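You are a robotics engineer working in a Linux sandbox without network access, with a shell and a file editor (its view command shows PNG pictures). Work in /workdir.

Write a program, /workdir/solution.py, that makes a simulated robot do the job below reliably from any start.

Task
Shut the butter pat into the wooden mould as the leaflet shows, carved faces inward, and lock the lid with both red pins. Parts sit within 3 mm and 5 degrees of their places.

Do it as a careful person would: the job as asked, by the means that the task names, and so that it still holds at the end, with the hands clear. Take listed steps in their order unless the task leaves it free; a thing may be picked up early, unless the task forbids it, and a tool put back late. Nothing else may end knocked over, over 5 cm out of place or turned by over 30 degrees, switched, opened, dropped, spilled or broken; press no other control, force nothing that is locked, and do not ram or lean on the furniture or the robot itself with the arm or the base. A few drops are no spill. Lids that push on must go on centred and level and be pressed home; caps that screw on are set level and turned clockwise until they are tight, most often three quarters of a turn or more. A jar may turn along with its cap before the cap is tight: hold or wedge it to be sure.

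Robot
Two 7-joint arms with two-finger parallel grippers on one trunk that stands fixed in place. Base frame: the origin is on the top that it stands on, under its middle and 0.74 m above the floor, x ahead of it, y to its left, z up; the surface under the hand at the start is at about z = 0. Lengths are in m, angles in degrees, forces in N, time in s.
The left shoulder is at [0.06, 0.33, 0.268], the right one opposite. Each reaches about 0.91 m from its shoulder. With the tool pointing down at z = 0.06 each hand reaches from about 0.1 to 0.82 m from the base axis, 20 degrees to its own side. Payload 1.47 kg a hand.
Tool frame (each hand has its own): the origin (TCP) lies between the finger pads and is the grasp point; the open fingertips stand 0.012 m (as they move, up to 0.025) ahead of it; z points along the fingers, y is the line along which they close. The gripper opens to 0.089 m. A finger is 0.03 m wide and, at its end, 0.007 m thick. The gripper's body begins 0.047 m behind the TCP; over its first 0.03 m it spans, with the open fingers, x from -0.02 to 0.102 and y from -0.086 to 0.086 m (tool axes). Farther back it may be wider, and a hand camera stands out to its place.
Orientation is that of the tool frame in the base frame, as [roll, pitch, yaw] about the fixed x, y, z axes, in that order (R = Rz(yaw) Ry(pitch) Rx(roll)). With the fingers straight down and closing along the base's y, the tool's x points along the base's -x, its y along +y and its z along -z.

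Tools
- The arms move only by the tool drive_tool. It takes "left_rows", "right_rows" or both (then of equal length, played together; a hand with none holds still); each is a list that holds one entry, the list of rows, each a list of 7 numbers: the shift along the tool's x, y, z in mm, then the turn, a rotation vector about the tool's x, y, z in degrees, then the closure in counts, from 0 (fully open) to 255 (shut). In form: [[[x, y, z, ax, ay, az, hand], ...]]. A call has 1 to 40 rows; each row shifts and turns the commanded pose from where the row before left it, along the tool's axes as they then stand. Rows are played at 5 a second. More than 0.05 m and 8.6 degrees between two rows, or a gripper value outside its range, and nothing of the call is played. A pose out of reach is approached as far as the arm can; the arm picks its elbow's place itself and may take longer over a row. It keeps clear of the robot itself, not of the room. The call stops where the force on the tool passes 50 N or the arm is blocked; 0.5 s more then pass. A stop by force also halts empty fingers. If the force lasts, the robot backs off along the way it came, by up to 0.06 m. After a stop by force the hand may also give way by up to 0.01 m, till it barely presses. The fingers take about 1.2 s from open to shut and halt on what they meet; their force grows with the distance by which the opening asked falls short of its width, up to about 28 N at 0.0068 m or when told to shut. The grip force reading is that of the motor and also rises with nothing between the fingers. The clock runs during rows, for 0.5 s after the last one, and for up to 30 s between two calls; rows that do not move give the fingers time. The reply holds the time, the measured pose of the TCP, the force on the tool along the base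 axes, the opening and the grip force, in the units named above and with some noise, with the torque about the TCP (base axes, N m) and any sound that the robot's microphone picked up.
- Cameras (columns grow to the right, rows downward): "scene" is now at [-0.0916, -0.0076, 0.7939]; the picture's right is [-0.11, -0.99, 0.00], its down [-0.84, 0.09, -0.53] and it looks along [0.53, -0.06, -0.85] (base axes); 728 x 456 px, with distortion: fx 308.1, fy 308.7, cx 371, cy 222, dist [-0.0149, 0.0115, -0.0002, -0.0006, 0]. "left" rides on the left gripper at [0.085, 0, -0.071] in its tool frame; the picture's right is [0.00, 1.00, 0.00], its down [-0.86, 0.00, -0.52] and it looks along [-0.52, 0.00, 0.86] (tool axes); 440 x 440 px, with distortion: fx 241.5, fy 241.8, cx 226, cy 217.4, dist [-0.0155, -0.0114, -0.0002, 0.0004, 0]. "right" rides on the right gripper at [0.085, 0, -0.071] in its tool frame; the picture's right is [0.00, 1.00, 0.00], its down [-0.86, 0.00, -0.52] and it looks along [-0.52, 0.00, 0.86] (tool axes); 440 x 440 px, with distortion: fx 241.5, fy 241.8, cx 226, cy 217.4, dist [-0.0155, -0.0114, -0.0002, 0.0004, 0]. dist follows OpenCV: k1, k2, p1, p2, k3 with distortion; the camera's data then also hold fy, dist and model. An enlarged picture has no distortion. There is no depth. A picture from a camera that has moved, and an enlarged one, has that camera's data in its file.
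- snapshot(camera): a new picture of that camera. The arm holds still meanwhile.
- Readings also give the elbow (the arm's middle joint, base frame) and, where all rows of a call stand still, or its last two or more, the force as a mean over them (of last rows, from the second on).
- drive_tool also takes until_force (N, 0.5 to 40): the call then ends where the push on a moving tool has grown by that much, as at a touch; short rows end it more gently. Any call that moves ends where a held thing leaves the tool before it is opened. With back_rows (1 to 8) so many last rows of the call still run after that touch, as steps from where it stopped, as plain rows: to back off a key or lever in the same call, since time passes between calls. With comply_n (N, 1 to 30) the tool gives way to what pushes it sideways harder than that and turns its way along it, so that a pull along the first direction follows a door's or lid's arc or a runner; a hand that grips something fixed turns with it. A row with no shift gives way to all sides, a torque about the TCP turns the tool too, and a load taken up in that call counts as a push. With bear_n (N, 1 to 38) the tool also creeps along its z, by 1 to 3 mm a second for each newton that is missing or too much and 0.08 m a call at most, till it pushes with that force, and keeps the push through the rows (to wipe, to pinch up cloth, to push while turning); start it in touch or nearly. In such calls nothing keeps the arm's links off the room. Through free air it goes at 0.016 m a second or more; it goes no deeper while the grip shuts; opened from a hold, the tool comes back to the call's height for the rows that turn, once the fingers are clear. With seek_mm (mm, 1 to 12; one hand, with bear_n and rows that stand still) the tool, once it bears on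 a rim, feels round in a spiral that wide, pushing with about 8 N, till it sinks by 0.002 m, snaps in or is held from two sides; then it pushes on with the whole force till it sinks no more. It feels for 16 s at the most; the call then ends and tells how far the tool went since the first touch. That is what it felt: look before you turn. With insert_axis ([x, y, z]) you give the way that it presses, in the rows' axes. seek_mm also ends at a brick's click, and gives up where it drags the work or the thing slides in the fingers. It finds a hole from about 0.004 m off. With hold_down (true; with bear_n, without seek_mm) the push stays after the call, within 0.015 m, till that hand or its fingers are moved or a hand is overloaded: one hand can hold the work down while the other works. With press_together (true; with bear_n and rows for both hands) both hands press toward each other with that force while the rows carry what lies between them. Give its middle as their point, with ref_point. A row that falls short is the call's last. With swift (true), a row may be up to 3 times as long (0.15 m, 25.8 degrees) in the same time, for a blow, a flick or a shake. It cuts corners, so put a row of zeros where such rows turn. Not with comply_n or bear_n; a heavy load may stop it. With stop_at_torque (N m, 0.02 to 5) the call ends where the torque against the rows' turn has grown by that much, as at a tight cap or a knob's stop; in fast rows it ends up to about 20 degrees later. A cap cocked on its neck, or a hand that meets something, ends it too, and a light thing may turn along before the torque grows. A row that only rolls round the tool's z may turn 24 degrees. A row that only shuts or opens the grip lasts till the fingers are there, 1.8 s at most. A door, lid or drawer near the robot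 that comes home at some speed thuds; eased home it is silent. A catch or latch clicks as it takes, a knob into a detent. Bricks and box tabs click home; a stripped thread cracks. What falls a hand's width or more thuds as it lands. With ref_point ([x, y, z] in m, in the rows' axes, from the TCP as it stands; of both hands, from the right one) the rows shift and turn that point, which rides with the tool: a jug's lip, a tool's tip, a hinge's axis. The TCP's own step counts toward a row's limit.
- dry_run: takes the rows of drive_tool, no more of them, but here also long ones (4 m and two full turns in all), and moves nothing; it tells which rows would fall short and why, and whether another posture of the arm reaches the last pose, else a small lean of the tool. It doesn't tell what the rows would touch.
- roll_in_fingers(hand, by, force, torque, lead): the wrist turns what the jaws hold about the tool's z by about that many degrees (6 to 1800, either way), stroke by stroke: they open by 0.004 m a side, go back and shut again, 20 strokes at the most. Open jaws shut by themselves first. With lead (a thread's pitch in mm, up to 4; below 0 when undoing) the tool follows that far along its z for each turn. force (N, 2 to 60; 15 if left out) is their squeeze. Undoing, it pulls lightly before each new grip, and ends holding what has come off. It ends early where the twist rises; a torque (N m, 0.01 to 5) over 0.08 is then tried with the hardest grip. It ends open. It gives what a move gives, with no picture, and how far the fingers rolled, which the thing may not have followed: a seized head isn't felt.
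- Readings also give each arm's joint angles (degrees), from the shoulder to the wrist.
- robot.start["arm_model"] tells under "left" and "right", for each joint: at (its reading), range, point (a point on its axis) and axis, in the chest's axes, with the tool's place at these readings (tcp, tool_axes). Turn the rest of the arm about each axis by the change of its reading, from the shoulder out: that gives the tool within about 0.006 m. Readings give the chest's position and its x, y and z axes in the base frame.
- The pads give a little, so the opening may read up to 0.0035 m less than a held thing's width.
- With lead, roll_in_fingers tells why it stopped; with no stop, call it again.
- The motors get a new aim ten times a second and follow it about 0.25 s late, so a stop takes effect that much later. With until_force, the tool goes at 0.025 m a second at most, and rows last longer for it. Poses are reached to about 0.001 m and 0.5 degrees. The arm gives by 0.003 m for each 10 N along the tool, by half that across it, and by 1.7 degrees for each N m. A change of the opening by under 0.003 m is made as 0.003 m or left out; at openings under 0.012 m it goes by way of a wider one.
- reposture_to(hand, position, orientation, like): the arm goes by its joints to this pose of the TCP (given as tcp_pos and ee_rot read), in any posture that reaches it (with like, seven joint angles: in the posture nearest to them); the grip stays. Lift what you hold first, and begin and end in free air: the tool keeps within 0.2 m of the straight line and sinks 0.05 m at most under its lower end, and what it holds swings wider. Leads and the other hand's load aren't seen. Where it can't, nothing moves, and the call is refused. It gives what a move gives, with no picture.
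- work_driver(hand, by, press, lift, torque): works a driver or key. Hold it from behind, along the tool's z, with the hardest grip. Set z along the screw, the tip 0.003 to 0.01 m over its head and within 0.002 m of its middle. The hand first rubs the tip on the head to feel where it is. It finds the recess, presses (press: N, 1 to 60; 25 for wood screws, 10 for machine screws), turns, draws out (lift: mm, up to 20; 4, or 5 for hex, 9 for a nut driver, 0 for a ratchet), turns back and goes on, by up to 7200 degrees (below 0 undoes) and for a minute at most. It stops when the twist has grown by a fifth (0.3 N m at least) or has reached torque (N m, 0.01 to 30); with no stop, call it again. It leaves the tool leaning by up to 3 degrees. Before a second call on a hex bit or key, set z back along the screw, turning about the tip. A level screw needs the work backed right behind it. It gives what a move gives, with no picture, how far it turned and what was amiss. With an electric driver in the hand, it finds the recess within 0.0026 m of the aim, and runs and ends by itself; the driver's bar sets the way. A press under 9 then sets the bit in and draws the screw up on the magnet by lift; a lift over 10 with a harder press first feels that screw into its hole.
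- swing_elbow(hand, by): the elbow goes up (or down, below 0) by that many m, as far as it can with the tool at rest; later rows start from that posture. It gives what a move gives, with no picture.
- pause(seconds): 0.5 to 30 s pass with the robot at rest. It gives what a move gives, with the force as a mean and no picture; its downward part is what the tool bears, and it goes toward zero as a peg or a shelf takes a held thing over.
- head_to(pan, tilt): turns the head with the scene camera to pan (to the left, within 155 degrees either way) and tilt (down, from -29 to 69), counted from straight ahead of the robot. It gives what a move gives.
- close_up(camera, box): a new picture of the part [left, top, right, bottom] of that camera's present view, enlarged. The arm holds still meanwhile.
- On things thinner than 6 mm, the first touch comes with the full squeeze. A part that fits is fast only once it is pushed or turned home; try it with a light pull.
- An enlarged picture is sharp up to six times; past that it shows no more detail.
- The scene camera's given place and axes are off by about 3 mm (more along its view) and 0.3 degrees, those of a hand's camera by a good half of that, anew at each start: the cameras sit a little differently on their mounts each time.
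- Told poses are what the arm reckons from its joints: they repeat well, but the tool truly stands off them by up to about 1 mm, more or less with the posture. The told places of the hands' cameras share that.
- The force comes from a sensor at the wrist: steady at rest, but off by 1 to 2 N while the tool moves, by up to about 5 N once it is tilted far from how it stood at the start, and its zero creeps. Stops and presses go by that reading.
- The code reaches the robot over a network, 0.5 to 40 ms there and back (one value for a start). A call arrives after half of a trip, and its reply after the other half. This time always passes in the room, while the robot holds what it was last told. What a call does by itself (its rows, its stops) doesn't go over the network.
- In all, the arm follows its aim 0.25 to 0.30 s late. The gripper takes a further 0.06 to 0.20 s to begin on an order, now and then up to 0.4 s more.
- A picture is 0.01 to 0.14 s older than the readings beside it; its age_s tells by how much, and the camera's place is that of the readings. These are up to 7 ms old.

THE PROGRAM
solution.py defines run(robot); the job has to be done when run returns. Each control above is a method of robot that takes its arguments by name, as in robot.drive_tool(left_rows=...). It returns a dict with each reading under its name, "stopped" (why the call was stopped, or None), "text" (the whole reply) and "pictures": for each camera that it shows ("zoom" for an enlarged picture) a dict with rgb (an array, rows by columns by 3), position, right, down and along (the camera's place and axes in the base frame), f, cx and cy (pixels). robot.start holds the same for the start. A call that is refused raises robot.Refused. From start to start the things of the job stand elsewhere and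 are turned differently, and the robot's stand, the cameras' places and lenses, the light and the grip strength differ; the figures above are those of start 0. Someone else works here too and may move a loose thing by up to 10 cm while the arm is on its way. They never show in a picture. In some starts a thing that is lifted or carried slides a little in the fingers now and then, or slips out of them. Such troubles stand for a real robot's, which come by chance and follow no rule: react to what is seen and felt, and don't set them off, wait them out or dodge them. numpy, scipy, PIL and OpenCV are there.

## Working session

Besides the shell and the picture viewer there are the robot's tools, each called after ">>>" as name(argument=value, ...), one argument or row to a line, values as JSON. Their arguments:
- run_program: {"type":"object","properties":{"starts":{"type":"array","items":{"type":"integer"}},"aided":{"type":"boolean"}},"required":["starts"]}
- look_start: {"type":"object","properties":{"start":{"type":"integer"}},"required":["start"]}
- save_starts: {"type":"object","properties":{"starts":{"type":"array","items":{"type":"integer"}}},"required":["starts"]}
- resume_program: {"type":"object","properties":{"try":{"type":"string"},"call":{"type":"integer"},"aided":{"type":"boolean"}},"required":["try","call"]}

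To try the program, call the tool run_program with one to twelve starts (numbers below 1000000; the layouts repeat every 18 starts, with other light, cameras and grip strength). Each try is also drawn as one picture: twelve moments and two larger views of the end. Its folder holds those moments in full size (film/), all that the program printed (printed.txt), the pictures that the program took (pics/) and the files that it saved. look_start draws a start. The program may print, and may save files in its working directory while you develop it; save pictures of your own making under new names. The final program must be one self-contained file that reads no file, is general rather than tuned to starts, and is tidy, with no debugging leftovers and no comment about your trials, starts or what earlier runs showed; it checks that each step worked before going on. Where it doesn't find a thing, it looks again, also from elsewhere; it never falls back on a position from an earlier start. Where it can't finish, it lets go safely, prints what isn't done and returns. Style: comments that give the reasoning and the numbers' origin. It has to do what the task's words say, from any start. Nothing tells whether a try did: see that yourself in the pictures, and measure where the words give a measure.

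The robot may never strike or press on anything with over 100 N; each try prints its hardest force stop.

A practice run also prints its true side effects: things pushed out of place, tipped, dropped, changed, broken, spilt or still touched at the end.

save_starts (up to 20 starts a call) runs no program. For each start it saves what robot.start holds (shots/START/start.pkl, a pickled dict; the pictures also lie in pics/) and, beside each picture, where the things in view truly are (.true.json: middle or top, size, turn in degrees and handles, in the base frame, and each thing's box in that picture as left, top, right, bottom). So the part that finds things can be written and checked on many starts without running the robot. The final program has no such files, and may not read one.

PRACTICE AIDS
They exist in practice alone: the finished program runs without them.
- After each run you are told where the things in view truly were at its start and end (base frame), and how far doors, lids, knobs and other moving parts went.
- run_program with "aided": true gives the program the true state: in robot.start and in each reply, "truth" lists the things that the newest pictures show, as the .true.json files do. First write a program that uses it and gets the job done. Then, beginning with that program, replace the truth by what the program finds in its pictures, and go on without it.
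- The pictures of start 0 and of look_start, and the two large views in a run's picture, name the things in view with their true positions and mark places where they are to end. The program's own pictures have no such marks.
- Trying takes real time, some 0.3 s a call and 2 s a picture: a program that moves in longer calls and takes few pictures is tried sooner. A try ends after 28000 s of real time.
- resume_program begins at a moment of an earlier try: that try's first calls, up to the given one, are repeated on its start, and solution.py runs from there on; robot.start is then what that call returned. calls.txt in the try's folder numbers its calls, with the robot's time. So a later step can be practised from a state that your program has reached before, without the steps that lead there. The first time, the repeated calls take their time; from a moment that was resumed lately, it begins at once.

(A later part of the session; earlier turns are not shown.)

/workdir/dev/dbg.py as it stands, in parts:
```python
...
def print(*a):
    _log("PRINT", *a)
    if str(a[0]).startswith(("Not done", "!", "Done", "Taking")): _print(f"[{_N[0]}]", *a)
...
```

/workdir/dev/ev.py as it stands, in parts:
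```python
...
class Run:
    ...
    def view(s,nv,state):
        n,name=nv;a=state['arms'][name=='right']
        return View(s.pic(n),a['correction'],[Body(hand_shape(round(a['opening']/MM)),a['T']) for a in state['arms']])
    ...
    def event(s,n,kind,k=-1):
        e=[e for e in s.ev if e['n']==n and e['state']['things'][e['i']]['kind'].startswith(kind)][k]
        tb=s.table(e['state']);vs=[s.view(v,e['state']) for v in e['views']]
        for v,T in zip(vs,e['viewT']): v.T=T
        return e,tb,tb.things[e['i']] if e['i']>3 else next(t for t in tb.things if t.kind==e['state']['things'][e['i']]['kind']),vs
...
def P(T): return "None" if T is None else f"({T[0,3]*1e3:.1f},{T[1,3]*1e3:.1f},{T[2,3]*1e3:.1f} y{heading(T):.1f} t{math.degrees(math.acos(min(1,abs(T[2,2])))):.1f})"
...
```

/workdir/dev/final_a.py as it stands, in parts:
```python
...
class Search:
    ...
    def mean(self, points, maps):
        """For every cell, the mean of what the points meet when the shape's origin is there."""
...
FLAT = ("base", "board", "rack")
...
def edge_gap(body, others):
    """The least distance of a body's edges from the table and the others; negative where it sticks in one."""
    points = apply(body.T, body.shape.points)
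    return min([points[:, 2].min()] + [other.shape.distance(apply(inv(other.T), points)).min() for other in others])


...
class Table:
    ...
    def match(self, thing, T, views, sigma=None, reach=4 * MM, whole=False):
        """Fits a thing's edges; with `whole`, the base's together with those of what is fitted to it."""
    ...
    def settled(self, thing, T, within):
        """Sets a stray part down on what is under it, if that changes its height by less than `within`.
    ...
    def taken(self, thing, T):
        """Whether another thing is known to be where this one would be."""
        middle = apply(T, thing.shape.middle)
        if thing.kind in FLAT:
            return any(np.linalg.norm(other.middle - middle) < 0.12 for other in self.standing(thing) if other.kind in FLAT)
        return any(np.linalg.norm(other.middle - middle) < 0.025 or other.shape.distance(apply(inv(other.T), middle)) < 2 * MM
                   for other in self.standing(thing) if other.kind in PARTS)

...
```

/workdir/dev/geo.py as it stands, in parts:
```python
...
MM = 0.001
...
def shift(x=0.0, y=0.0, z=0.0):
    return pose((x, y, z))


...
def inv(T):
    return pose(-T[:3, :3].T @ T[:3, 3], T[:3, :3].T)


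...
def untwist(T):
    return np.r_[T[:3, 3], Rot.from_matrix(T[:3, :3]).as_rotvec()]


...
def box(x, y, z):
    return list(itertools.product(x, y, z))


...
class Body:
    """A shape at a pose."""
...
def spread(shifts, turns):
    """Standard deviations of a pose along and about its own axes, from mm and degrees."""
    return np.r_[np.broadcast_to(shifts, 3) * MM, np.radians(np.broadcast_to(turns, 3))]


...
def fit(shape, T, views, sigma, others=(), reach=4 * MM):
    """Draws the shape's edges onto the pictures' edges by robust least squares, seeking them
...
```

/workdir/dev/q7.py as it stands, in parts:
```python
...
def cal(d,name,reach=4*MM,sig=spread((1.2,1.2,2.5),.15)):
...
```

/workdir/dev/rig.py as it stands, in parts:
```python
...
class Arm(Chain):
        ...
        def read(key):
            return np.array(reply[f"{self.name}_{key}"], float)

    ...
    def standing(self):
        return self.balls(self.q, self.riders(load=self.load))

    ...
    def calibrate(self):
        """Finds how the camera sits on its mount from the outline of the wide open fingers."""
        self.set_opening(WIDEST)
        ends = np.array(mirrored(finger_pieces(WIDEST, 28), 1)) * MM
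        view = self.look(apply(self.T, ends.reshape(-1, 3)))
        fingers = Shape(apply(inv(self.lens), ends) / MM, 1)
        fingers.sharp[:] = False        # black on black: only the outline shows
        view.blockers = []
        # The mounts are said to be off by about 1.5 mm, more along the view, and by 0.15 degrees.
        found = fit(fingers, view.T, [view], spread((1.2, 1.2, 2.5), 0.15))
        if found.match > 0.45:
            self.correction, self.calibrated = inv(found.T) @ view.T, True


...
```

```bash
cd /workdir && sed -n 275,320p dev/geo.py; for d in runs/02[0-5]_*; do [ -f $d/log.txt ] && grep -a "== retrieve\|      found" $d/log.txt | paste - - | sed "s|^|$(basename $d) |" | cut -c1-150; done | head -100
```

```text
def spread(shifts, turns):
    """Standard deviations of a pose along and about its own axes, from mm and degrees."""
    return np.r_[np.broadcast_to(shifts, 3) * MM, np.radians(np.broadcast_to(turns, 3))]


Fit = collections.namedtuple("Fit", "T match seen merit")


def fit(shape, T, views, sigma, others=(), reach=4 * MM):
    """Draws the shape's edges onto the pictures' edges by robust least squares, seeking them
    within `reach` at first and ever closer. `sigma` ties the pose to T.

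    Gives the pose, how well the edge points in view match (0 to 1), what share is in view, and a
    merit to compare poses by: there, points that alone tell of the pose count for more, and a
    match of few points is drawn toward the 0.3 that chance gives."""
    prior = T
    scales = [view.scale(apply(T, shape.middle)) for view in views]
    # An edge matches within a pixel, or within the 0.35 mm by which a model may be off.
    tolerances = [max(1.0, 0.35 * MM * scale) for scale in scales]
    rounds = 2 + max(0, math.ceil(math.log(max(reach * s / (1.5 * t) for s, t in zip(scales, tolerances))) / math.log(1.7)))
    for k in range(rounds):
        rows = []
        for view, scale, tolerance in zip(views, scales, tolerances):
            points, along = view.edges(shape, T, others)
            if len(points):
                r = max(1.5 * tolerance, reach * scale / 1.7 ** k)
                normal, offset, contrast = view.edge_offsets(apply(T, points), along @ T[:3, :3].T, r)
                rate = view.pixel_rates(apply(T, points), normal) @ T[:3, :3]
                rows.append(np.c_[np.c_[rate, np.cross(points, rate), offset, 0 * offset + r] / tolerance, contrast])
        if not rows:
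            return Fit(T, 0.0, 0.0, 0.0)
        table = np.concatenate(rows)
        J, offset, r, weight = table[:, :6], table[:, 6], table[:, 7], np.clip((table[:, 8] - 0.008) / 0.04, 0, 1)
        drift, step = untwist(inv(prior) @ T), np.zeros(6)
        for width in (r, r / 2, r / 3, r / 3):
            w = weight / (1 + ((offset - J @ step) / width) ** 2) ** 2 / np.maximum(1.0, r / 2) ** 2
            step = np.linalg.solve(J.T * w @ J + np.diag(sigma ** -2.0), J.T * w @ offset - drift / sigma ** 2)
        T = T @ twist(step)
    whole = sum(len(shape.edges_from(apply(inv(T), view.eye))[0]) for view in views)
    matches = (abs(offset - J @ step) < 1) * np.sqrt(weight)
    leverage = (J @ np.linalg.inv(J.T @ J + np.diag(sigma ** -2.0)) * J).sum(1)
    merit = (matches.mean() + np.average(matches, weights=leverage)) / 2
    return Fit(T, matches.mean(), min(1.0, len(offset) / whole), (merit * len(offset) + 0.3 * 15) / (len(offset) + 15))
020_start75 [33 50s] == retrieve  tall side	[38 61s]       found (375.1,302.1,16.6 y45.8 t87.1) True
020_start75 [128 193s] == retrieve  tall side	[136 208s]       found (501.9,222.6,-1.3 y-30.0 t0.8) True
020_start75 [173 288s] == retrieve  tall side	[184 309s]       found (407.1,207.5,-1.6 y-93.6 t0.4) True
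020_start75 [221 363s] == retrieve  tall side	[229 382s]       found (332.6,188.2,17.9 y-130.6 t18.6) False
020_start75 [270 492s] == retrieve  tall side	[278 508s]       found (501.4,182.1,-1.0 y-119.9 t0.4) True
020_start75 [547 819s] == retrieve  lid	[555 833s]       found None True
020_start75 [639 971s] == retrieve  pin	[646 985s]       found (258.9,-161.9,14.8 y164.1 t0.5) True
020_start75 [677 1034s] == retrieve  pin	[689 1058s]       found (304.1,-55.1,2.8 y47.3 t0.0) True
020_start75 [709 1091s] == retrieve  pin	[716 1109s]       found (258.6,-161.9,14.8 y164.5 t0.4) True
020_start75 [759 1174s] == retrieve  pin	[767 1186s]       found (219.0,-0.4,3.8 y150.6 t0.0) True
020_start75 [782 1210s] == retrieve  pin	[790 1225s]       found (219.1,-1.0,4.0 y150.4 t0.0) True
020_start75 [805 1246s] == retrieve  pin	[812 1261s]       found (219.3,-0.5,4.1 y150.5 t0.0) True
020_start75 [825 1282s] == retrieve  pin	[832 1297s]       found (219.0,-1.1,3.9 y150.5 t0.1) True
020_start75 [847 1320s] == retrieve  pin	[854 1335s]       found (218.7,-1.4,4.0 y150.4 t0.0) True
020_start75 [867 1354s] == retrieve  pin	[874 1369s]       found (219.8,-0.4,4.1 y150.5 t0.0) True
020_start75 [887 1390s] == retrieve  pin	[894 1403s]       found (218.6,-1.2,3.9 y150.5 t0.1) True
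020_start75 [907 1423s] == retrieve  pin	[914 1437s]       found (219.2,-1.0,3.8 y150.4 t0.1) True
020_start75 [929 1458s] == retrieve  pin	[936 1472s]       found (219.6,-0.3,4.2 y150.6 t0.1) True
020_start75 [953 1496s] == retrieve  pin	[961 1513s]       found (219.7,-0.4,4.1 y150.5 t0.1) True
020_start75 [974 1533s] == retrieve  pin	[981 1546s]       found (218.6,-0.9,4.0 y150.4 t0.1) True
020_start75 [998 1569s] == retrieve  pin	[1006 1584s]       found (219.2,-1.0,4.1 y150.5 t0.0) True
020_start75 [1021 1604s] == retrieve  pin	[1029 1619s]       found (218.8,-0.9,4.1 y150.4 t0.1) True
020_start75 [1042 1639s] == retrieve  pin	[1050 1655s]       found (218.8,-0.8,4.0 y150.4 t0.0) True
020_start75 [1067 1681s] == retrieve  pin	[1075 1695s]       found (218.4,-1.1,4.1 y150.6 t0.0) True
020_start75 [1090 1717s] == retrieve  pin	[1097 1733s]       found (218.7,-1.7,4.0 y150.5 t0.0) True
020_start75 [1110 1753s] == retrieve  pin	[1117 1767s]       found (219.6,-1.5,4.1 y150.4 t0.1) True
020_start75 [1132 1788s] == retrieve  pin	[1139 1803s]       found (219.5,-0.6,3.9 y150.5 t0.1) True
020_start75 [1154 1825s] == retrieve  pin	[1161 1838s]       found (219.4,-1.2,4.1 y150.6 t0.1) True
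020_start75 [1174 1857s] == retrieve  pin	[1181 1871s]       found (219.6,-1.2,4.2 y150.5 t0.1) True
020_start75 [1194 1890s] == retrieve  pin	[1201 1903s]       found (219.4,-0.8,4.2 y150.6 t0.2) True
020_start75 [1216 1925s] == retrieve  pin	[1224 1942s]       found (219.9,-0.6,4.0 y150.6 t0.1) True
020_start75 [1237 1963s] == retrieve  pin	[1244 1977s]       found (219.9,-0.4,3.9 y150.6 t0.1) True
020_start75 [1259 1998s] == retrieve  pin	[1266 2013s]       found (218.2,-1.6,3.8 y150.5 t0.1) True
020_start75 [1279 2034s] == retrieve  pin	[1286 2049s]       found (219.0,-1.3,4.1 y150.4 t0.1) True
020_start75 [1299 2070s] == retrieve  pin	[1306 2084s]       found (219.0,-0.9,4.0 y150.5 t0.0) True
020_start75 [1321 2106s] == retrieve  pin	[1329 2121s]       found (218.6,-1.0,4.1 y150.4 t0.1) True
020_start75 [1342 2140s] == retrieve  pin	[1350 2155s]       found (219.4,-1.2,4.1 y150.5 t0.1) True
020_start75 [1365 2176s] == retrieve  pin	[1373 2192s]       found (219.5,-0.4,3.7 y150.5 t0.3) True
020_start75 [1386 2212s] == retrieve  pin	[1393 2227s]       found (219.6,-0.6,4.0 y150.5 t0.0) True
020_start75 [1406 2248s] == retrieve  pin	[1413 2262s]       found (218.6,-1.3,3.9 y150.7 t0.1) True
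020_start75 [1428 2283s] == retrieve  pin	[1435 2297s]       found (219.2,-1.3,3.9 y150.6 t0.2) True
020_start75 [1448 2316s] == retrieve  pin	[1455 2330s]       found (219.2,-0.7,4.2 y150.5 t0.0) True
020_start75 [1470 2351s] == retrieve  pin	[1477 2366s]       found (219.7,-0.4,4.1 y150.5 t0.0) True
020_start75 [1492 2387s] == retrieve  pin	[1500 2402s]       found (220.0,-0.6,4.3 y150.6 t0.2) True
020_start75 [1515 2424s] == retrieve  pin	[1523 2438s]       found (220.0,-0.3,3.9 y150.6 t0.0) True
020_start75 [1538 2461s] == retrieve  pin	[1545 2475s]       found (218.7,-1.1,3.7 y150.5 t0.0) True
020_start75 [1560 2496s] == retrieve  pin	[1568 2511s]       found (218.7,-1.8,3.9 y150.4 t0.0) True
020_start75 [1581 2532s] == retrieve  pin	[1589 2548s]       found (219.6,-1.3,4.2 y150.5 t0.1) True
020_start75 [1604 2572s] == retrieve  pin	[1611 2586s]       found (220.0,-0.9,4.4 y150.5 t0.2) True
020_start75 [1624 2606s] == retrieve  pin	[1631 2621s]       found (219.5,-1.3,4.0 y150.5 t0.0) True
020_start75 [1644 2642s] == retrieve  pin	[1651 2656s]       found (219.2,-1.0,3.7 y150.4 t0.2) True
020_start75 [1665 2676s] == retrieve  pin	[1673 2690s]       found (219.1,-0.9,4.3 y150.5 t0.0) True
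020_start75 [1690 2713s] == retrieve  pin	[1698 2729s]       found (219.1,-1.4,4.2 y150.4 t0.2) True
020_start75 [1711 2748s] == retrieve  pin	[1718 2763s]       found (220.0,-0.5,4.1 y150.4 t0.0) True
020_start75 [1733 2784s] == retrieve  pin	[1741 2798s]       found (218.6,-1.3,4.0 y150.6 t0.1) True
020_start75 [1756 2818s] == retrieve  pin	[1764 2833s]       found (219.5,-1.5,4.1 y150.5 t0.2) True
020_start75 [1779 2855s] == retrieve  pin	[1787 2870s]       found (219.9,-0.5,4.3 y150.5 t0.0) True
020_start75 [1802 2894s] == retrieve  pin	[1810 2908s]       found (218.5,-1.7,3.8 y150.4 t0.2) True
020_start75 [1825 2931s] == retrieve  pin	[1833 2947s]       found (219.4,-0.8,4.2 y150.5 t0.1) True
020_start76 [41 60s] == retrieve  tall side	[51 80s]       found (162.4,-58.9,8.2 y175.0 t0.4) True
020_start76 [78 120s] == retrieve  tall side	[87 137s]       found (459.6,-89.8,17.5 y135.8 t1.0) True
020_start76 [121 200s] == retrieve  tall side	[133 224s]       found (399.2,60.7,-0.5 y119.8 t0.3) True
020_start76 [160 255s] == retrieve  tall side	[169 270s]       found (398.2,59.8,-0.6 y119.8 t0.4) True
020_start76 [358 497s] == retrieve  low side	[366 511s]       found (330.3,-218.3,-2.0 y179.0 t0.8) True
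020_start76 [599 802s] == retrieve  pin	[607 817s]       found (661.9,-251.6,4.8 y-128.5 t0.2) True
020_start76 [653 892s] == retrieve  pin	[661 904s]       found None True
020_start76 [708 987s] == retrieve  pin	[715 998s]       found (695.3,-220.8,11.6 y28.6 t14.4) True
020_start76 [762 1079s] == retrieve  pin	[770 1092s]       found (696.2,-222.6,9.1 y29.7 t10.9) True
020_start76 [804 1156s] == retrieve  pin	[812 1169s]       found (696.3,-222.3,10.4 y29.2 t12.7) True
020_start76 [855 1250s] == retrieve  pin	[864 1264s]       found None True
020_start76 [896 1330s] == retrieve  pin	[904 1342s]       found None True
020_start76 [952 1436s] == retrieve  pin	[960 1449s]       found (519.3,82.4,6.4 y90.1 t0.7) True
020_start76 [985 1487s] == retrieve  pin	[993 1504s]       found (519.9,82.8,4.7 y89.9 t0.4) True
020_start76 [1021 1540s] == retrieve  pin	[1029 1558s]       found (519.8,83.0,4.3 y89.9 t0.4) True
020_start76 [1048 1583s] == retrieve  pin	[1058 1606s]       found (519.3,82.3,6.4 y90.0 t0.5) True
020_start76 [1083 1645s] == retrieve  pin	[1091 1658s]       found (519.8,82.8,4.6 y89.9 t0.3) True
020_start76 [1114 1696s] == retrieve  pin	[1122 1711s]       found (519.8,82.8,4.6 y89.9 t0.1) True
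020_start76 [1138 1734s] == retrieve  pin	[1148 1756s]       found (518.8,82.7,7.8 y91.3 t3.4) True
020_start76 [1173 1802s] == retrieve  pin	[1181 1817s]       found (519.2,81.7,6.0 y89.9 t0.0) True
020_start76 [1208 1858s] == retrieve  pin	[1215 1870s]       found (519.1,81.7,5.9 y89.6 t0.3) True
020_start76 [1238 1910s] == retrieve  pin	[1246 1926s]       found (519.9,82.6,4.3 y89.9 t0.2) True
020_start76 [1264 1949s] == retrieve  pin	[1274 1974s]       found (519.3,81.9,6.6 y-90.1 t0.3) True
020_start76 [1299 2015s] == retrieve  pin	[1307 2029s]       found (519.5,82.4,6.3 y-89.9 t0.7) True
020_start76 [1331 2066s] == retrieve  pin	[1339 2083s]       found (519.7,82.9,4.7 y-90.0 t0.7) True
020_start76 [1368 2124s] == retrieve  pin	[1377 2142s]       found (520.0,82.8,4.5 y-90.0 t0.6) True
020_start76 [1402 2187s] == retrieve  pin	[1409 2200s]       found (519.5,82.4,6.6 y-89.8 t1.0) True
020_start76 [1437 2250s] == retrieve  pin	[1445 2266s]       found (519.2,81.2,6.8 y-90.0 t0.1) True
020_start76 [1467 2296s] == retrieve  pin	[1475 2315s]       found (519.6,82.7,5.4 y-89.7 t1.5) True
020_start76 [1500 2359s] == retrieve  pin	[1508 2372s]       found (519.0,82.5,7.6 y-88.7 t3.9) True
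020_start76 [1534 2419s] == retrieve  pin	[1543 2434s]       found (519.7,82.9,4.3 y-90.1 t0.4) True
020_start76 [1559 2458s] == retrieve  pin	[1569 2481s]       found (518.7,84.0,8.4 y90.3 t1.0) True
020_start76 [1594 2533s] == retrieve  pin	[1602 2548s]       found (519.2,81.1,6.8 y89.9 t0.2) True
020_start76 [1624 2580s] == retrieve  pin	[1632 2596s]       found (519.7,82.9,4.4 y89.9 t0.3) True
020_start76 [1651 2622s] == retrieve  pin	[1661 2644s]       found (518.5,81.0,8.5 y89.3 t1.6) True
020_start76 [1684 2679s] == retrieve  pin	[1692 2694s]       found (519.9,82.8,4.7 y90.0 t0.6) True
020_start76 [1717 2738s] == retrieve  pin	[1724 2752s]       found (519.1,81.3,6.6 y89.9 t0.0) True
020_start76 [1749 2794s] == retrieve  pin	[1756 2809s]       found (519.1,81.1,6.8 y89.9 t0.1) True
020_start76 [1781 2850s] == retrieve  pin	[1788 2864s]       found (520.3,82.2,4.8 y90.0 t0.4) True
020_start76 [1813 2899s] == retrieve  pin	[1822 2916s]       found (520.1,82.9,4.7 y89.9 t0.2) True
020_start76 [1848 2955s] == retrieve  pin	[1857 2971s]       found (519.1,83.1,6.4 y91.0 t3.3) True
```

```bash
cd /workdir && python3 - <<'E'
import re
s=open('dev/rig.py').read()
old=s[s.index("        # The mounts are said to be off"):s.index("        if found.match > 0.45:")]
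new='''        # The mounts are said to be off by about 1.5 mm, more along the view, and by 0.15 degrees. The
        # fingers have edges 2 mm apart, which a fit can mistake for each other; so it starts all round.
        starts = [view.T @ shift(*offset) for offset in np.array([(0, 0, 0)] + box((-2.5, 0, 2.5), (-2.5, 0, 2.5), (-3, 3))) * MM]
        found = max((fit(fingers, T, [view], spread((1.2, 1.2, 2.5), 0.15), reach=2 * MM) for T in starts), key=lambda f: f.match)
'''
s=s.replace(old,new);open('dev/rig.py','w').write(s)
E
grep -n "def box" -A4 dev/geo.py; cat dev/q7.py
cat > dev/q9.py <<'E'
from q7 import *
for d in sorted(glob.glob('/workdir/runs/02[0-5]_*')):
    line=d[-12:]
    for name in('left','right'):
        try: fingers,view,sig=cal(d,name)
        except FileNotFoundError: line+=' none';continue
        f=fit(fingers,view.T,[view],sig);t0=time.time()
        fs=[fit(fingers,view.T@shift(*o),[view],sig,reach=2*MM) for o in np.array([(0,0,0)]+box((-2.5,0,2.5),(-2.5,0,2.5),(-3,3)))*MM]
        b=max(fs,key=lambda f:f.match)
        c=fit(fingers,b.T,[view],sig,reach=1*MM)
        line+=f' | m{f.match:.2f} m{b.match:.2f} m{c.match:.2f} d{untwist(inv(b.T)@f.T)[:3]*1e3} c{untwist(inv(c.T)@f.T)[:3]*1e3}'.ljust(72)
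    print(line)
E
cd dev; python3 q9.py
```

```text
80:def box(x, y, z):
81-    return list(itertools.product(x, y, z))
82-
83-
84-def mirrored(pieces, axis):
from ev import *
def cal(d,name,reach=4*MM,sig=spread((1.2,1.2,2.5),.15)):
    f=d+('/pics/002_zoom.png' if name=='left' else '/pics/005_zoom.png')
    pic=json.load(open(f[:-3]+'json'));pic['rgb']=np.array(Image.open(f).convert('RGB'))
    s=json.load(open(d+f'/pics/000_{name}.json'))
    view=View(pic);lens=np.eye(4);lens[:3,3]=[.085,0,-.071];lens[:3,:3]=Rot.from_matrix(np.array([[0,1,0],[-.857,0,-.515],[-.515,0,.857]]).T).as_matrix()
    try: lens=pickle.load(open(d+'/log.pkl','rb'))['last']['arms'][name=='right']['lens']
    except Exception: pass
    ends=np.array(mirrored(finger_pieces(WIDEST,28),1))*MM
    fingers=Shape(apply(inv(lens),ends)/MM,1);fingers.sharp[:]=False
    return fingers,view,sig
if __name__=='__main__':
  for d in sorted(glob.glob('/workdir/runs/02[0-35]_*')):
    line=d[-12:]
    for name in('left','right'):
        try: fingers,view,sig=cal(d,name)
        except FileNotFoundError: line+=' none';continue
        f=fit(fingers,view.T,[view],sig);line+=f'  m{f.match:.2f} {untwist(inv(f.T)@view.T)[:3]*1e3}'.ljust(32)
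    print(line)
/020_start75 | m0.66 m0.67 m0.67 d[ 0.   -0.13  0.04] c[-0.02 -0.14  0.05]           | m0.69 m0.69 m0.70 d[-0.   -0.01  0.01] c[ 0.05 -0.06  0.03]          
/020_start76 | m0.66 m0.65 m0.65 d[-0.01  0.01 -0.  ] c[-0.02  0.   -0.01]           | m0.60 m0.72 m0.72 d[ 0.01  0.59 -0.94] c[ 0.    0.54 -0.91]          
/020_start77 | m0.62 m0.63 m0.62 d[-0.    0.12 -0.04] c[-0.05  0.07 -0.03]           | m0.64 m0.64 m0.63 d[-0.    0.01 -0.  ] c[ 0.06 -0.   -0.  ]          
/020_start79 | m0.36 m0.61 m0.67 d[-2.31  3.18  1.12] c[-2.49  2.91  1.8 ]           none
/021_start80 | m0.63 m0.66 m0.66 d[-0.11  0.49 -0.54] c[-0.12  0.46 -0.54]           | m0.57 m0.64 m0.64 d[-0.01  0.5  -0.82] c[-0.03  0.46 -0.8 ]          
/021_start81 | m0.59 m0.59 m0.58 d[ 0.01  0.13 -0.03] c[-0.02  0.1  -0.02]           | m0.63 m0.63 m0.63 d[-0.    0.03 -0.03] c[-0.02  0.04 -0.02]          
/021_start82 | m0.59 m0.71 m0.71 d[ 0.03  0.69 -1.17] c[ 0.04  0.68 -1.19]           | m0.64 m0.64 m0.65 d[ 0.   -0.01  0.01] c[ 0.05  0.02 -0.02]          
/021_start83 | m0.70 m0.72 m0.70 d[-0.02 -0.27  0.31] c[-0.03 -0.08  0.02]           | m0.63 m0.64 m0.63 d[ 0.    0.01 -0.01] c[ 0.01 -0.03  0.01]          
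/021_start84 | m0.66 m0.66 m0.67 d[-0.01  0.24 -0.34] c[-0.04  0.22 -0.32]           | m0.53 m0.53 m0.54 d[-0.    0.    0.01] c[-0.01 -0.04  0.01]          
/021_start85 | m0.63 m0.64 m0.63 d[-0.01  0.01 -0.  ] c[-0.04 -0.03  0.01]           | m0.65 m0.65 m0.65 d[-0.    0.01 -0.01] c[-0.04 -0.02 -0.02]          
/021_start86 | m0.68 m0.68 m0.64 d[-0.    0.66 -0.99] c[-0.06  0.41 -0.56]           | m0.68 m0.68 m0.68 d[ 0.   -0.01  0.01] c[-0.01 -0.03  0.01]          
/021_start87 | m0.67 m0.67 m0.62 d[-0.01 -0.    0.  ] c[-0.07 -0.03  0.02]           | m0.66 m0.67 m0.68 d[ 0.01  0.19 -0.31] c[-0.01  0.16 -0.31]          
/021_start88 | m0.61 m0.59 m0.61 d[ 0.18  0.03 -0.  ] c[ 0.14  0.04 -0.01]           | m0.56 m0.55 m0.54 d[ 0.01  0.01 -0.01] c[ 0.02  0.01 -0.01]          
/021_start89 | m0.69 m0.68 m0.68 d[-0.17  0.03 -0.03] c[-0.22  0.02 -0.02]           | m0.69 m0.70 m0.70 d[-0.01  0.11 -0.03] c[ 0.    0.09 -0.03]          
/021_start90 | m0.48 m0.64 m0.64 d[ 0.34 -0.61  1.48] c[ 0.31 -0.57  1.47]           | m0.61 m0.61 m0.61 d[ 0.01  0.   -0.  ] c[0.01 0.02 0.01]             
/021_start91 | m0.61 m0.61 m0.62 d[-0.11 -0.74  1.13] c[-0.13 -0.76  1.14]           | m0.38 m0.65 m0.65 d[2.43 1.77 3.58] c[2.42 1.79 3.61]                
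/022_start92 | m0.66 m0.66 m0.66 d[ 0.   -0.03  0.01] c[-0.1  -0.05  0.01]           | m0.64 m0.63 m0.64 d[ 0.  0. -0.] c[ 0.04 -0.02  0.01]                
/022_start93 | m0.67 m0.68 m0.68 d[ 0.01  0.13 -0.04] c[-0.07  0.09 -0.03]           | m0.61 m0.62 m0.60 d[ 0. -0. -0.] c[-0.01 -0.01  0.02]                
/022_start94 | m0.65 m0.65 m0.65 d[ 0.01  0.01 -0.02] c[ 0.01  0.04 -0.05]           | m0.66 m0.67 m0.65 d[ 0.    0.13 -0.03] c[-0.01  0.08 -0.01]          
/022_start95 | m0.64 m0.65 m0.65 d[ 0.   -0.01  0.01] c[-0.03 -0.04  0.01]           | m0.61 m0.61 m0.61 d[ 0.01  0.16 -0.02] c[ 0.03  0.11 -0.03]          
/022_start96 | m0.62 m0.62 m0.59 d[ 0.21  0.18 -0.27] c[ 0.23  0.13 -0.23]           | m0.68 m0.68 m0.67 d[ 0.   -0.01 -0.  ] c[ 0.    0.02 -0.  ]          
/022_start97 | m0.53 m0.54 m0.56 d[ 0.    0.55 -0.83] c[-0.04  0.54 -0.82]           | m0.69 m0.68 m0.68 d[0.18 0.02 0.  ] c[ 0.2   0.03 -0.01]             
023_start100 | m0.67 m0.68 m0.67 d[ 0.    0.14 -0.04] c[-0.01  0.09 -0.03]           | m0.64 m0.65 m0.65 d[ 0.19  0.03 -0.03] c[ 0.17  0.03 -0.03]          
023_start101 | m0.68 m0.69 m0.68 d[-0.   -0.01 -0.01] c[-0.   -0.01  0.01]           | m0.64 m0.65 m0.65 d[-0.01  0.12 -0.03] c[ 0.04  0.07 -0.03]          
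023_start102 | m0.63 m0.63 m0.63 d[ 0.   -0.01  0.01] c[-0.08 -0.03  0.02]           | m0.68 m0.68 m0.68 d[ 0.15  0.13 -0.12] c[ 0.1   0.08 -0.1 ]          
023_start103 | m0.68 m0.69 m0.68 d[-0.    0.   -0.01] c[-0.09 -0.02  0.01]           | m0.65 m0.69 m0.66 d[-0.   -0.09  0.08] c[-0.02 -0.05  0.03]          
/023_start98 | m0.69 m0.67 m0.68 d[ 0.02 -0.04 -0.02] c[-0.05  0.04 -0.03]           | m0.65 m0.66 m0.66 d[-0.2   0.12 -0.02] c[-0.2   0.1   0.01]          
/023_start99 | m0.60 m0.61 m0.60 d[ 0.19  0.03 -0.02] c[ 0.18 -0.01 -0.02]           | m0.67 m0.67 m0.67 d[ 0.  0. -0.] c[ 0.03 -0.02  0.01]                
024_start110 | m0.58 m0.59 m0.59 d[ 0.2  -0.22  0.36] c[ 0.18 -0.04  0.01]           | m0.65 m0.64 m0.64 d[ 0.2   0.09 -0.15] c[ 0.19  0.01 -0.06]          
024_start111 | m0.60 m0.64 m0.61 d[ 0.01  0.15 -0.06] c[-0.01  0.07 -0.02]           | m0.68 m0.67 m0.68 d[ 0.01  0.03 -0.01] c[ 0.02 -0.04  0.02]          
024_start112 | m0.64 m0.65 m0.64 d[ 0.2  -0.03  0.22] c[ 0.18  0.13 -0.06]           | m0.64 m0.62 m0.64 d[ 0.19  0.17 -0.05] c[ 0.2   0.16 -0.06]          
024_start113 | m0.68 m0.68 m0.68 d[-0.18  0.02 -0.01] c[-0.29 -0.02  0.02]           | m0.58 m0.60 m0.59 d[-0.   -0.02  0.01] c[ 0.06 -0.05  0.01]          
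024_start114 | m0.61 m0.61 m0.61 d[-0.   -0.18  0.05] c[ 0.02 -0.15  0.07]           | m0.64 m0.66 m0.65 d[ 0.   -0.03  0.02] c[ 0.01 -0.02  0.01]          
024_start115 | m0.60 m0.60 m0.60 d[-0.11  0.35 -0.63] c[-0.13  0.34 -0.6 ]           | m0.69 m0.69 m0.65 d[-0.   -0.12  0.05] c[-0.   -0.06 -0.05]          
024_start116 | m0.68 m0.67 m0.68 d[ 0.22  0.2  -0.01] c[ 0.21  0.12 -0.  ]           | m0.41 m0.64 m0.64 d[-0.79  0.51  2.11] c[-0.77  0.51  2.12]          
024_start117 | m0.64 m0.64 m0.64 d[ 0.18  0.03 -0.  ] c[ 0.15  0.05 -0.  ]           | m0.62 m0.62 m0.62 d[ 0.   -0.02  0.02] c[ 0.   -0.02  0.02]          
024_start118 | m0.56 m0.59 m0.54 d[-0.08 -0.41  0.63] c[-0.07 -0.42  0.65]           | m0.62 m0.63 m0.64 d[-0.06  0.35 -0.59] c[-0.05  0.33 -0.58]          
024_start119 | m0.53 m0.65 m0.61 d[ 0.26 -0.69  1.24] c[ 0.24 -0.52  0.99]           | m0.69 m0.70 m0.69 d[-0.   -0.01  0.01] c[ 0.06 -0.06  0.03]          
024_start120 | m0.61 m0.61 m0.60 d[ 0.2   0.12 -0.02] c[ 0.19  0.11 -0.02]           | m0.57 m0.58 m0.59 d[-0.01 -0.05  0.11] c[ 0.02 -0.07  0.06]          
024_start121 | m0.66 m0.67 m0.67 d[ 0.   -0.07  0.05] c[-0.05 -0.01  0.01]           | m0.31 m0.67 m0.60 d[-2.44  2.03  3.12] c[-2.49  2.22  2.99]          
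025_start112 | m0.62 m0.63 m0.63 d[ 0.15  0.47 -0.55] c[ 0.15  0.46 -0.54]           | m0.38 m0.64 m0.65 d[0.96 0.54 2.11] c[0.96 0.59 2.11]                
025_start114 | m0.62 m0.61 m0.62 d[-0.   -0.02  0.02] c[ 0.01 -0.01  0.03]           | m0.65 m0.66 m0.65 d[ 0.02 -0.24  0.31] c[-0.02 -0.03  0.06]          
025_start121 | m0.67 m0.68 m0.67 d[ 0.01  0.16 -0.08] c[-0.04  0.17 -0.08]           | m0.33 m0.65 m0.60 d[-2.39  2.28  2.92] c[-2.4   2.34  2.95]          
```

```bash
cd /workdir && for f in q1 q2 q3 q4 q5 q6; do echo "# $f"; cat dev/$f.py; done; grep -a "== retrieve\|      found" runs/02[1235]_*/log.txt | paste - - | cut -c1-170 | grep -a None
```

```text
# q1
import sys; sys.path.insert(0,'/workdir/dev')
from ev import *
for name,a,b in (('020_start79',1092,1117),('020_start79',1000,1015)):
    R=Run(name)
    rig,tb,sc,f=R.restore(*[k for k in R.log['states'] if a<=k[0]<=b and k[1]=='choose'][0])
    pl=sc.planner
    for pin in tb.loose('pin'):
        T0=pin.T;pin.T=tb.settled(pin,pin.T,4*MM);t0=time.time()
        plan=pl.fetch([pin],grasps('pin'),pl.ways_in)
        print(name,P(T0),P(pin.T),plan and (plan[1].name,plan[2].cost),round(time.time()-t0,1))
R=Run('020_start77');k=[k for k in R.log['states'] if 1444<=k[0]<=1493 and k[1]=='choose'][0];rig,tb,sc,f=R.restore(*k);pl=sc.planner
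for t in tb.loose('low side'):
    print(P(t.T),t.T[2,2],t.fallen);t0=time.time()
    plan=pl.fetch([t],rescue_grasps('low side'),functools.partial(pl.ways_down,spots=pl.clearings(t)));print(plan and (plan[1].name,plan[2].width),time.time()-t0)
# q2
import sys; sys.path.insert(0,'/workdir/dev')
from ev import *
# best event of a kind at a call
name,n,kind=sys.argv[1].split(':');R=Run(name);n=int(n)
es=[e for e in R.ev if e['n']==n and e['state']['things'][e['i']]['kind'].startswith(kind)]
k=int(np.argmax([e['match']*(.3+e['seen']) for e in es]))
e,tb,th,views=R.event(n,kind,k);print(e['match'],e['seen'],P(e['T']))
mont([draw(v,[Body(th.shape,e['T'])],tb.known(th),1.8) for v in views],'/workdir/pics/a.png',2,1)
# q3
import sys; sys.path.insert(0,'/workdir/dev')
from ev import *
for name in sys.argv[1:]:
    R=Run(name)
    for a in R.log['last']['arms']: print(name,a['calibrated'],untwist(a['correction'])*[1e3,1e3,1e3,57.3,57.3,57.3])
    z={}
    for e in R.ev:
        k=e['state']['things'][e['i']]['kind']
        if k in('base','board','rack') and len(e['views'])==1 and e['views'][0] and e['match']>.75 and e['seen']>.4: z.setdefault(e['views'][0][1],[]).append(e['T'][2,3]*1e3)
    print({k:(len(v),round(np.mean(v),2),round(np.std(v),2)) for k,v in z.items()})
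# q4
import sys; sys.path.insert(0,'/workdir/dev')
from ev import *
for k in PARTS:
    g=rescue_grasps(k);print(k,len(g),collections.Counter(x.width for x in g))
# q5
import sys; sys.path.insert(0,'/workdir/dev')
from ev import *
TR={80:(419,-75),81:(243,94),83:(456,-97),84:(215,111),85:(325,-252),86:(415,-116),87:(193,116.5),88:(292.5,131.5),89:(200,-105),90:(451,-88),91:(255,103.5)}
rows=[]
for s,(x,y) in TR.items():
    R=Run(f'021_start{s}');per={}
    for e in R.ev:
        k=e['state']['things'][e['i']]['kind']
        if k=='base' and len(e['views'])==1 and e['views'][0] and e['match']>.8 and e['seen']>.35:
            V=e['viewT'][0];d=e['T'][:3,3]*1e3-[x,y,0];dist=np.linalg.norm(e['T'][:3,3]-V[:3,3])
            if np.linalg.norm(d)<12: per.setdefault((e['views'][0][1],dist>.3),[]).append(np.r_[d@V[:3,:3],d,dist*1e3])
    for k,v in sorted(per.items()): print(s,k[0][0],'far ' if k[1] else 'near',len(v),np.mean(v,0).round(1),np.std(v,0)[:3].round(1));rows.append(np.r_[k[1],np.mean(v,0)])
rows=np.array(rows)
for f in (0,1): print(f,rows[rows[:,0]==f].mean(0),rows[rows[:,0]==f].std(0))
# q6
from ev import *
R=Run('025_start112')
es=[e for e in R.ev if e['n']==421 and e['state']['things'][e['i']]['kind']=='low side']
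k=int(np.argmax([e['match'] for e in es]));e,tb,th,views=R.event(421,'low',k);print(e['match'],P(e['T']),e['views'])
ims=[draw(v,[Body(th.shape,e['T']),tb.base],[],1.5) for v in views]
ims+=[cv2.resize(R.pic(n)['rgb'],None,fx=1.5,fy=1.5) for n in (2,5)]
mont(ims,'/workdir/pics/a.png',2,1)
for vs in (views[:1],views[1:]):
    f=tb.match(th,e['T'],vs,spread(4,5),3*MM);print(f.merit,P(f.T))
runs/021_start90/log.txt:[470 566s] == retrieve  pin	runs/021_start90/log.txt:[479 582s]       found None True
runs/022_start93/log.txt:[122 182s] == retrieve  tall side	runs/022_start93/log.txt:[130 198s]       found None True
runs/023_start102/log.txt:[361 464s] == retrieve  lid	runs/023_start102/log.txt:[371 481s]       found None True
runs/023_start102/log.txt:[394 539s] == retrieve  lid 	runs/023_start102/log.txt:[401 553s]       found None True
runs/023_start102/log.txt:[403 585s] == retrieve  lid 	runs/023_start102/log.txt:[407 591s]       found None True
runs/023_start102/log.txt:[409 623s] == retrieve  lid 	runs/023_start102/log.txt:[418 642s]       found None True
runs/023_start98/log.txt:[685 1035s] == retrieve  lid	runs/023_start98/log.txt:[695 1053s]       found None True
runs/023_start98/log.txt:[720 1115s] == retrieve  lid 	runs/023_start98/log.txt:[728 1133s]       found None True
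runs/023_start98/log.txt:[730 1164s] == retrieve  lid 	runs/023_start98/log.txt:[741 1186s]       found None True
runs/023_start98/log.txt:[743 1218s] == retrieve  lid 	runs/023_start98/log.txt:[750 1230s]       found None True
runs/023_start98/log.txt:[752 1263s] == retrieve  lid 	runs/023_start98/log.txt:[757 1272s]       found None True
runs/023_start98/log.txt:[759 1303s] == retrieve  lid 	runs/023_start98/log.txt:[769 1325s]       found None True
runs/023_start98/log.txt:[771 1357s] == retrieve  lid 	runs/023_start98/log.txt:[781 1379s]       found None True
runs/023_start98/log.txt:[783 1412s] == retrieve  lid 	runs/023_start98/log.txt:[792 1428s]       found None True
runs/023_start98/log.txt:[794 1460s] == retrieve  lid 	runs/023_start98/log.txt:[806 1484s]       found None True
runs/023_start98/log.txt:[808 1516s] == retrieve  lid 	runs/023_start98/log.txt:[820 1537s]       found None True
runs/023_start98/log.txt:[853 1657s] == retrieve  lid	runs/023_start98/log.txt:[861 1670s]       found None True
runs/023_start98/log.txt:[886 1731s] == retrieve  lid 	runs/023_start98/log.txt:[894 1751s]       found None True
runs/023_start98/log.txt:[896 1783s] == retrieve  lid 	runs/023_start98/log.txt:[903 1799s]       found None True
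runs/023_start98/log.txt:[905 1831s] == retrieve  lid 	runs/023_start98/log.txt:[912 1844s]       found None True
runs/023_start98/log.txt:[914 1876s] == retrieve  lid 	runs/023_start98/log.txt:[919 1885s]       found None True
runs/023_start98/log.txt:[921 1917s] == retrieve  lid 	runs/023_start98/log.txt:[932 1940s]       found None True
runs/023_start98/log.txt:[934 1972s] == retrieve  lid 	runs/023_start98/log.txt:[944 1997s]       found None True
runs/023_start98/log.txt:[946 2029s] == retrieve  lid 	runs/023_start98/log.txt:[955 2046s]       found None True
runs/023_start98/log.txt:[957 2079s] == retrieve  lid 	runs/023_start98/log.txt:[962 2087s]       found None True
runs/023_start98/log.txt:[967 2128s] == retrieve  lid 	runs/023_start98/log.txt:[976 2148s]       found None True
runs/023_start98/log.txt:[1112 2531s] == retrieve  lid	runs/023_start98/log.txt:[1119 2544s]       found None True
runs/023_start98/log.txt:[1200 2675s] == retrieve  pin	runs/023_start98/log.txt:[1210 2694s]       found None True
runs/023_start98/log.txt:[1389 2995s] == retrieve  pin	runs/023_start98/log.txt:[1394 3003s]       found None True
runs/023_start98/log.txt:[1428 3071s] == retrieve  pin	runs/023_start98/log.txt:[1436 3085s]       found None True
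runs/023_start99/log.txt:[727 994s] == retrieve  pin	runs/023_start99/log.txt:[734 1008s]       found None True
runs/025_start112/log.txt:[413 744s] == retrieve  low side	runs/025_start112/log.txt:[421 761s]       found None True
```

```bash
cd /workdir && cat > dev/r1.py <<'E'
from ev import *
import re
def cases(name):
    R=Run(name);L=open(R.dir+'/log.txt',errors='ignore').read().split('\n');kind=None
    for l in L:
        m=re.match(r'\[(\d+) .*== retrieve  (\w+)',l)
        if m: kind=m.group(2)
        m=re.match(r'\[(\d+) \d+s\]       found (.*)',l)
        if m: yield R,int(m.group(1)),kind,m.group(2)
for name in sys.argv[1:]:
    for R,n,kind,res in cases(name):
        es=[e for e in R.ev if e['n']==n and e['state']['things'][e['i']]['kind'].startswith(kind) and len(e['views'])==2 and e['args'][0][1:]==(3*MM,)]
        if not es: continue
        allk=[e for e in R.ev if e['n']==n and e['state']['things'][e['i']]['kind'].startswith(kind)]
        e,tb,th,views=R.event(n,kind,[id(x) for x in allk].index(id(es[0])))
        out=[]
        others=[o for o in tb.standing(th) if o is not tb.leaflet];firm=[o for o in others if o.kind in FLAT or o.seat is not None]
        for e in sorted(es,key=lambda e:-e['match'])[:8]:
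            f=tb.match(th,e['T0'],views,spread(4,5),3*MM)
            al=[tb.match(th,f.T,[v],spread(1,.5),3*MM).merit for v in views]
            body=Body(th.shape,tb.settled(th,f.T,12*MM))
            ok=edge_gap(body,firm)>-3.5*MM and edge_gap(body,others)<4*MM and not tb.taken(th,body.T)
            if ok: out.append((np.mean(al),f.merit,min(al),f.seen,P(f.T)))
        b=max(out,default=None)
        print(name,n,kind,res,'|',b and 'alone %.2f joint %.2f min %.2f seen %.2f %s'%b,flush=True)
E
cd dev; (python3 r1.py 025_start112 021_start90 022_start93 023_start102 023_start99 023_start100 > /tmp/r1a.txt 2>&1 &) ; timeout 560 python3 r1.py 023_start98 023_start101; cat /tmp/r1a.txt
```

```text
023_start98 53 tall (170.1,-54.6,8.5 y-179.1 t0.2) True | alone 0.92 joint 0.93 min 0.89 seen 0.95 (170.1,-54.6,7.5 y0.9 t0.2)
023_start98 184 low (360.1,-85.9,25.5 y-71.8 t68.0) True | alone 0.88 joint 0.88 min 0.87 seen 0.55 (360.0,-86.1,25.2 y-72.1 t67.9)
023_start98 250 tall (377.1,-84.2,15.1 y-73.6 t13.4) False | alone 0.88 joint 0.89 min 0.88 seen 0.80 (377.1,-84.2,8.6 y106.4 t13.4)
023_start98 406 low (385.4,152.6,6.5 y-59.6 t89.9) True | alone 0.88 joint 0.79 min 0.84 seen 1.00 (385.4,152.6,5.0 y-59.6 t89.9)
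023_start98 456 low (358.0,140.6,0.7 y-59.6 t0.2) True | alone 0.79 joint 0.80 min 0.75 seen 1.00 (358.0,140.6,-2.8 y-59.6 t0.2)
023_start98 578 butter (534.9,-187.3,0.2 y6.5 t0.2) True | alone 0.77 joint 0.68 min 0.76 seen 0.82 (534.9,-187.3,-3.3 y-59.9 t0.2)
023_start98 695 lid None True | None
023_start98 728 lid None True | None
023_start98 741 lid None True | None
023_start98 750 lid None True | alone 0.32 joint 0.32 min 0.19 seen 0.89 (725.7,80.0,50.2 y1.4 t52.7)
023_start98 757 lid None True | alone 0.24 joint 0.26 min 0.20 seen 0.84 (114.2,-105.5,65.4 y172.4 t85.2)
023_start98 769 lid None True | alone 0.35 joint 0.35 min 0.32 seen 0.93 (433.1,-69.5,116.7 y-15.8 t51.5)
023_start98 781 lid None True | alone 0.30 joint 0.29 min 0.20 seen 1.00 (160.4,-164.0,48.4 y177.8 t51.9)
023_start98 792 lid None True | alone 0.36 joint 0.35 min 0.32 seen 0.73 (576.6,-12.0,52.6 y160.3 t70.9)
023_start98 806 lid None True | alone 0.28 joint 0.28 min 0.14 seen 0.91 (96.3,175.7,60.0 y178.7 t84.3)
023_start98 820 lid None True | alone 0.30 joint 0.33 min 0.24 seen 0.82 (797.6,-185.6,57.7 y-179.2 t75.9)
023_start98 830 lid (613.3,33.8,51.1 y141.7 t24.7) True | alone 0.81 joint 0.80 min 0.79 seen 0.75 (613.3,33.8,46.6 y141.7 t24.7)
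023_start98 861 lid None True | None
023_start98 894 lid None True | None
023_start98 903 lid None True | alone 0.27 joint 0.28 min 0.23 seen 0.62 (557.0,-151.9,8.1 y-0.4 t0.7)
023_start98 912 lid None True | alone 0.28 joint 0.28 min 0.25 seen 0.95 (722.6,-10.8,39.7 y0.3 t69.4)
023_start98 919 lid None True | alone 0.25 joint 0.24 min 0.24 seen 0.82 (162.6,-47.7,98.5 y-63.8 t61.7)
023_start98 932 lid None True | alone 0.31 joint 0.30 min 0.30 seen 0.56 (401.4,4.4,177.8 y33.4 t64.6)
023_start98 944 lid None True | alone 0.29 joint 0.29 min 0.20 seen 1.00 (157.9,-166.2,46.8 y-179.5 t51.9)
025_start112 149 low (166.2,0.2,9.7 y175.4 t0.1) True | alone 0.78 joint 0.78 min 0.71 seen 0.89 (166.2,0.2,9.2 y175.4 t0.1)
025_start112 199 low (330.4,-20.8,8.6 y-162.4 t89.6) True | alone 0.87 joint 0.89 min 0.87 seen 0.90 (330.7,-20.9,8.8 y17.5 t89.6)
025_start112 307 low (363.4,66.9,6.6 y-149.5 t89.3) True | alone 0.93 joint 0.78 min 0.90 seen 1.00 (363.4,66.9,7.1 y30.5 t89.3)
025_start112 356 low (350.7,59.8,6.8 y-90.2 t89.0) True | alone 0.90 joint 0.70 min 0.89 seen 1.00 (350.7,59.8,8.3 y89.8 t89.0)
025_start112 392 low (418.7,68.8,4.4 y-91.5 t89.6) True | alone 0.91 joint 0.71 min 0.88 seen 0.98 (418.0,70.5,6.4 y88.7 t89.0)
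025_start112 421 low None True | alone 0.89 joint 0.65 min 0.87 seen 1.00 (419.0,69.0,4.4 y88.4 t89.6)
021_start90 479 pin None True | alone 0.63 joint 0.63 min 0.58 seen 1.00 (437.4,161.4,-4.5 y-25.8 t1.5)
022_start93 37 tall (414.4,404.3,28.3 y73.7 t67.1) True | alone 0.94 joint 0.95 min 0.93 seen 0.99 (414.4,404.7,27.7 y73.7 t67.3)
022_start93 130 tall None True | alone 0.79 joint 0.64 min 0.70 seen 1.00 (535.9,278.7,-1.8 y-30.1 t0.7)
022_start93 219 low (358.8,431.9,24.2 y74.9 t89.4) True | alone 0.84 joint 0.79 min 0.77 seen 1.00 (358.2,432.3,23.6 y75.0 t89.4)
022_start93 324 low (535.4,280.9,0.0 y-0.3 t0.1) True | alone 0.82 joint 0.76 min 0.82 seen 1.00 (536.9,281.2,1.4 y179.9 t0.6)
022_start93 354 low (537.1,280.8,0.4 y-0.3 t0.4) True | alone 0.81 joint 0.74 min 0.76 seen 1.00 (537.1,280.8,1.9 y-0.3 t0.4)
022_start93 438 butter (235.6,6.4,0.7 y17.2 t0.9) True | alone 0.85 joint 0.90 min 0.83 seen 1.00 (235.6,6.4,-2.8 y-0.0 t0.9)
022_start93 549 lid (302.1,53.8,1.5 y9.4 t6.5) True | alone 0.86 joint 0.88 min 0.86 seen 0.96 (302.1,53.8,1.5 y9.4 t6.5)
022_start93 639 pin (374.4,58.3,5.5 y-108.1 t0.3) True | alone 0.82 joint 0.85 min 0.71 seen 1.00 (374.4,58.3,3.5 y-108.1 t0.4)
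023_start102 262 butter (100.5,-182.9,0.8 y19.2 t1.3) True | alone 0.87 joint 0.90 min 0.85 seen 1.00 (100.5,-182.9,-0.2 y-105.0 t1.3)
023_start102 371 lid None True | None
023_start102 401 lid None True | None
023_start102 407 lid None True | None
023_start102 418 lid None True | alone 0.41 joint 0.41 min 0.41 seen 0.92 (191.2,-220.8,30.7 y-91.1 t52.1)
023_start102 451 lid (271.5,-76.4,46.7 y166.2 t39.9) True | alone 0.77 joint 0.78 min 0.75 seen 1.00 (271.5,-76.4,46.7 y166.2 t39.9)
023_start102 489 lid (429.5,58.3,47.2 y150.0 t89.0) True | alone 0.79 joint 0.68 min 0.78 seen 1.00 (429.5,58.3,47.2 y150.0 t89.0)
023_start99 204 low (258.1,347.8,8.4 y85.1 t0.1) True | alone 0.81 joint 0.83 min 0.78 seen 1.00 (257.8,348.0,8.1 y84.9 t0.2)
023_start99 336 butter (142.7,-179.4,0.4 y19.1 t0.7) True | alone 0.87 joint 0.91 min 0.86 seen 1.00 (142.7,-179.4,-1.6 y-172.5 t0.7)
023_start99 442 lid (299.8,-66.6,9.5 y-138.4 t11.8) True | alone 0.87 joint 0.88 min 0.81 seen 0.93 (299.8,-66.6,7.5 y-138.4 t11.8)
023_start99 536 pin (277.9,-176.1,14.5 y29.4 t0.4) True | alone 0.88 joint 0.91 min 0.83 seen 1.00 (277.9,-176.1,14.5 y29.4 t0.4)
023_start99 577 pin (230.2,-103.7,15.4 y-32.3 t0.1) True | alone 0.83 joint 0.86 min 0.74 seen 1.00 (230.2,-103.7,14.9 y-32.3 t0.1)
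```

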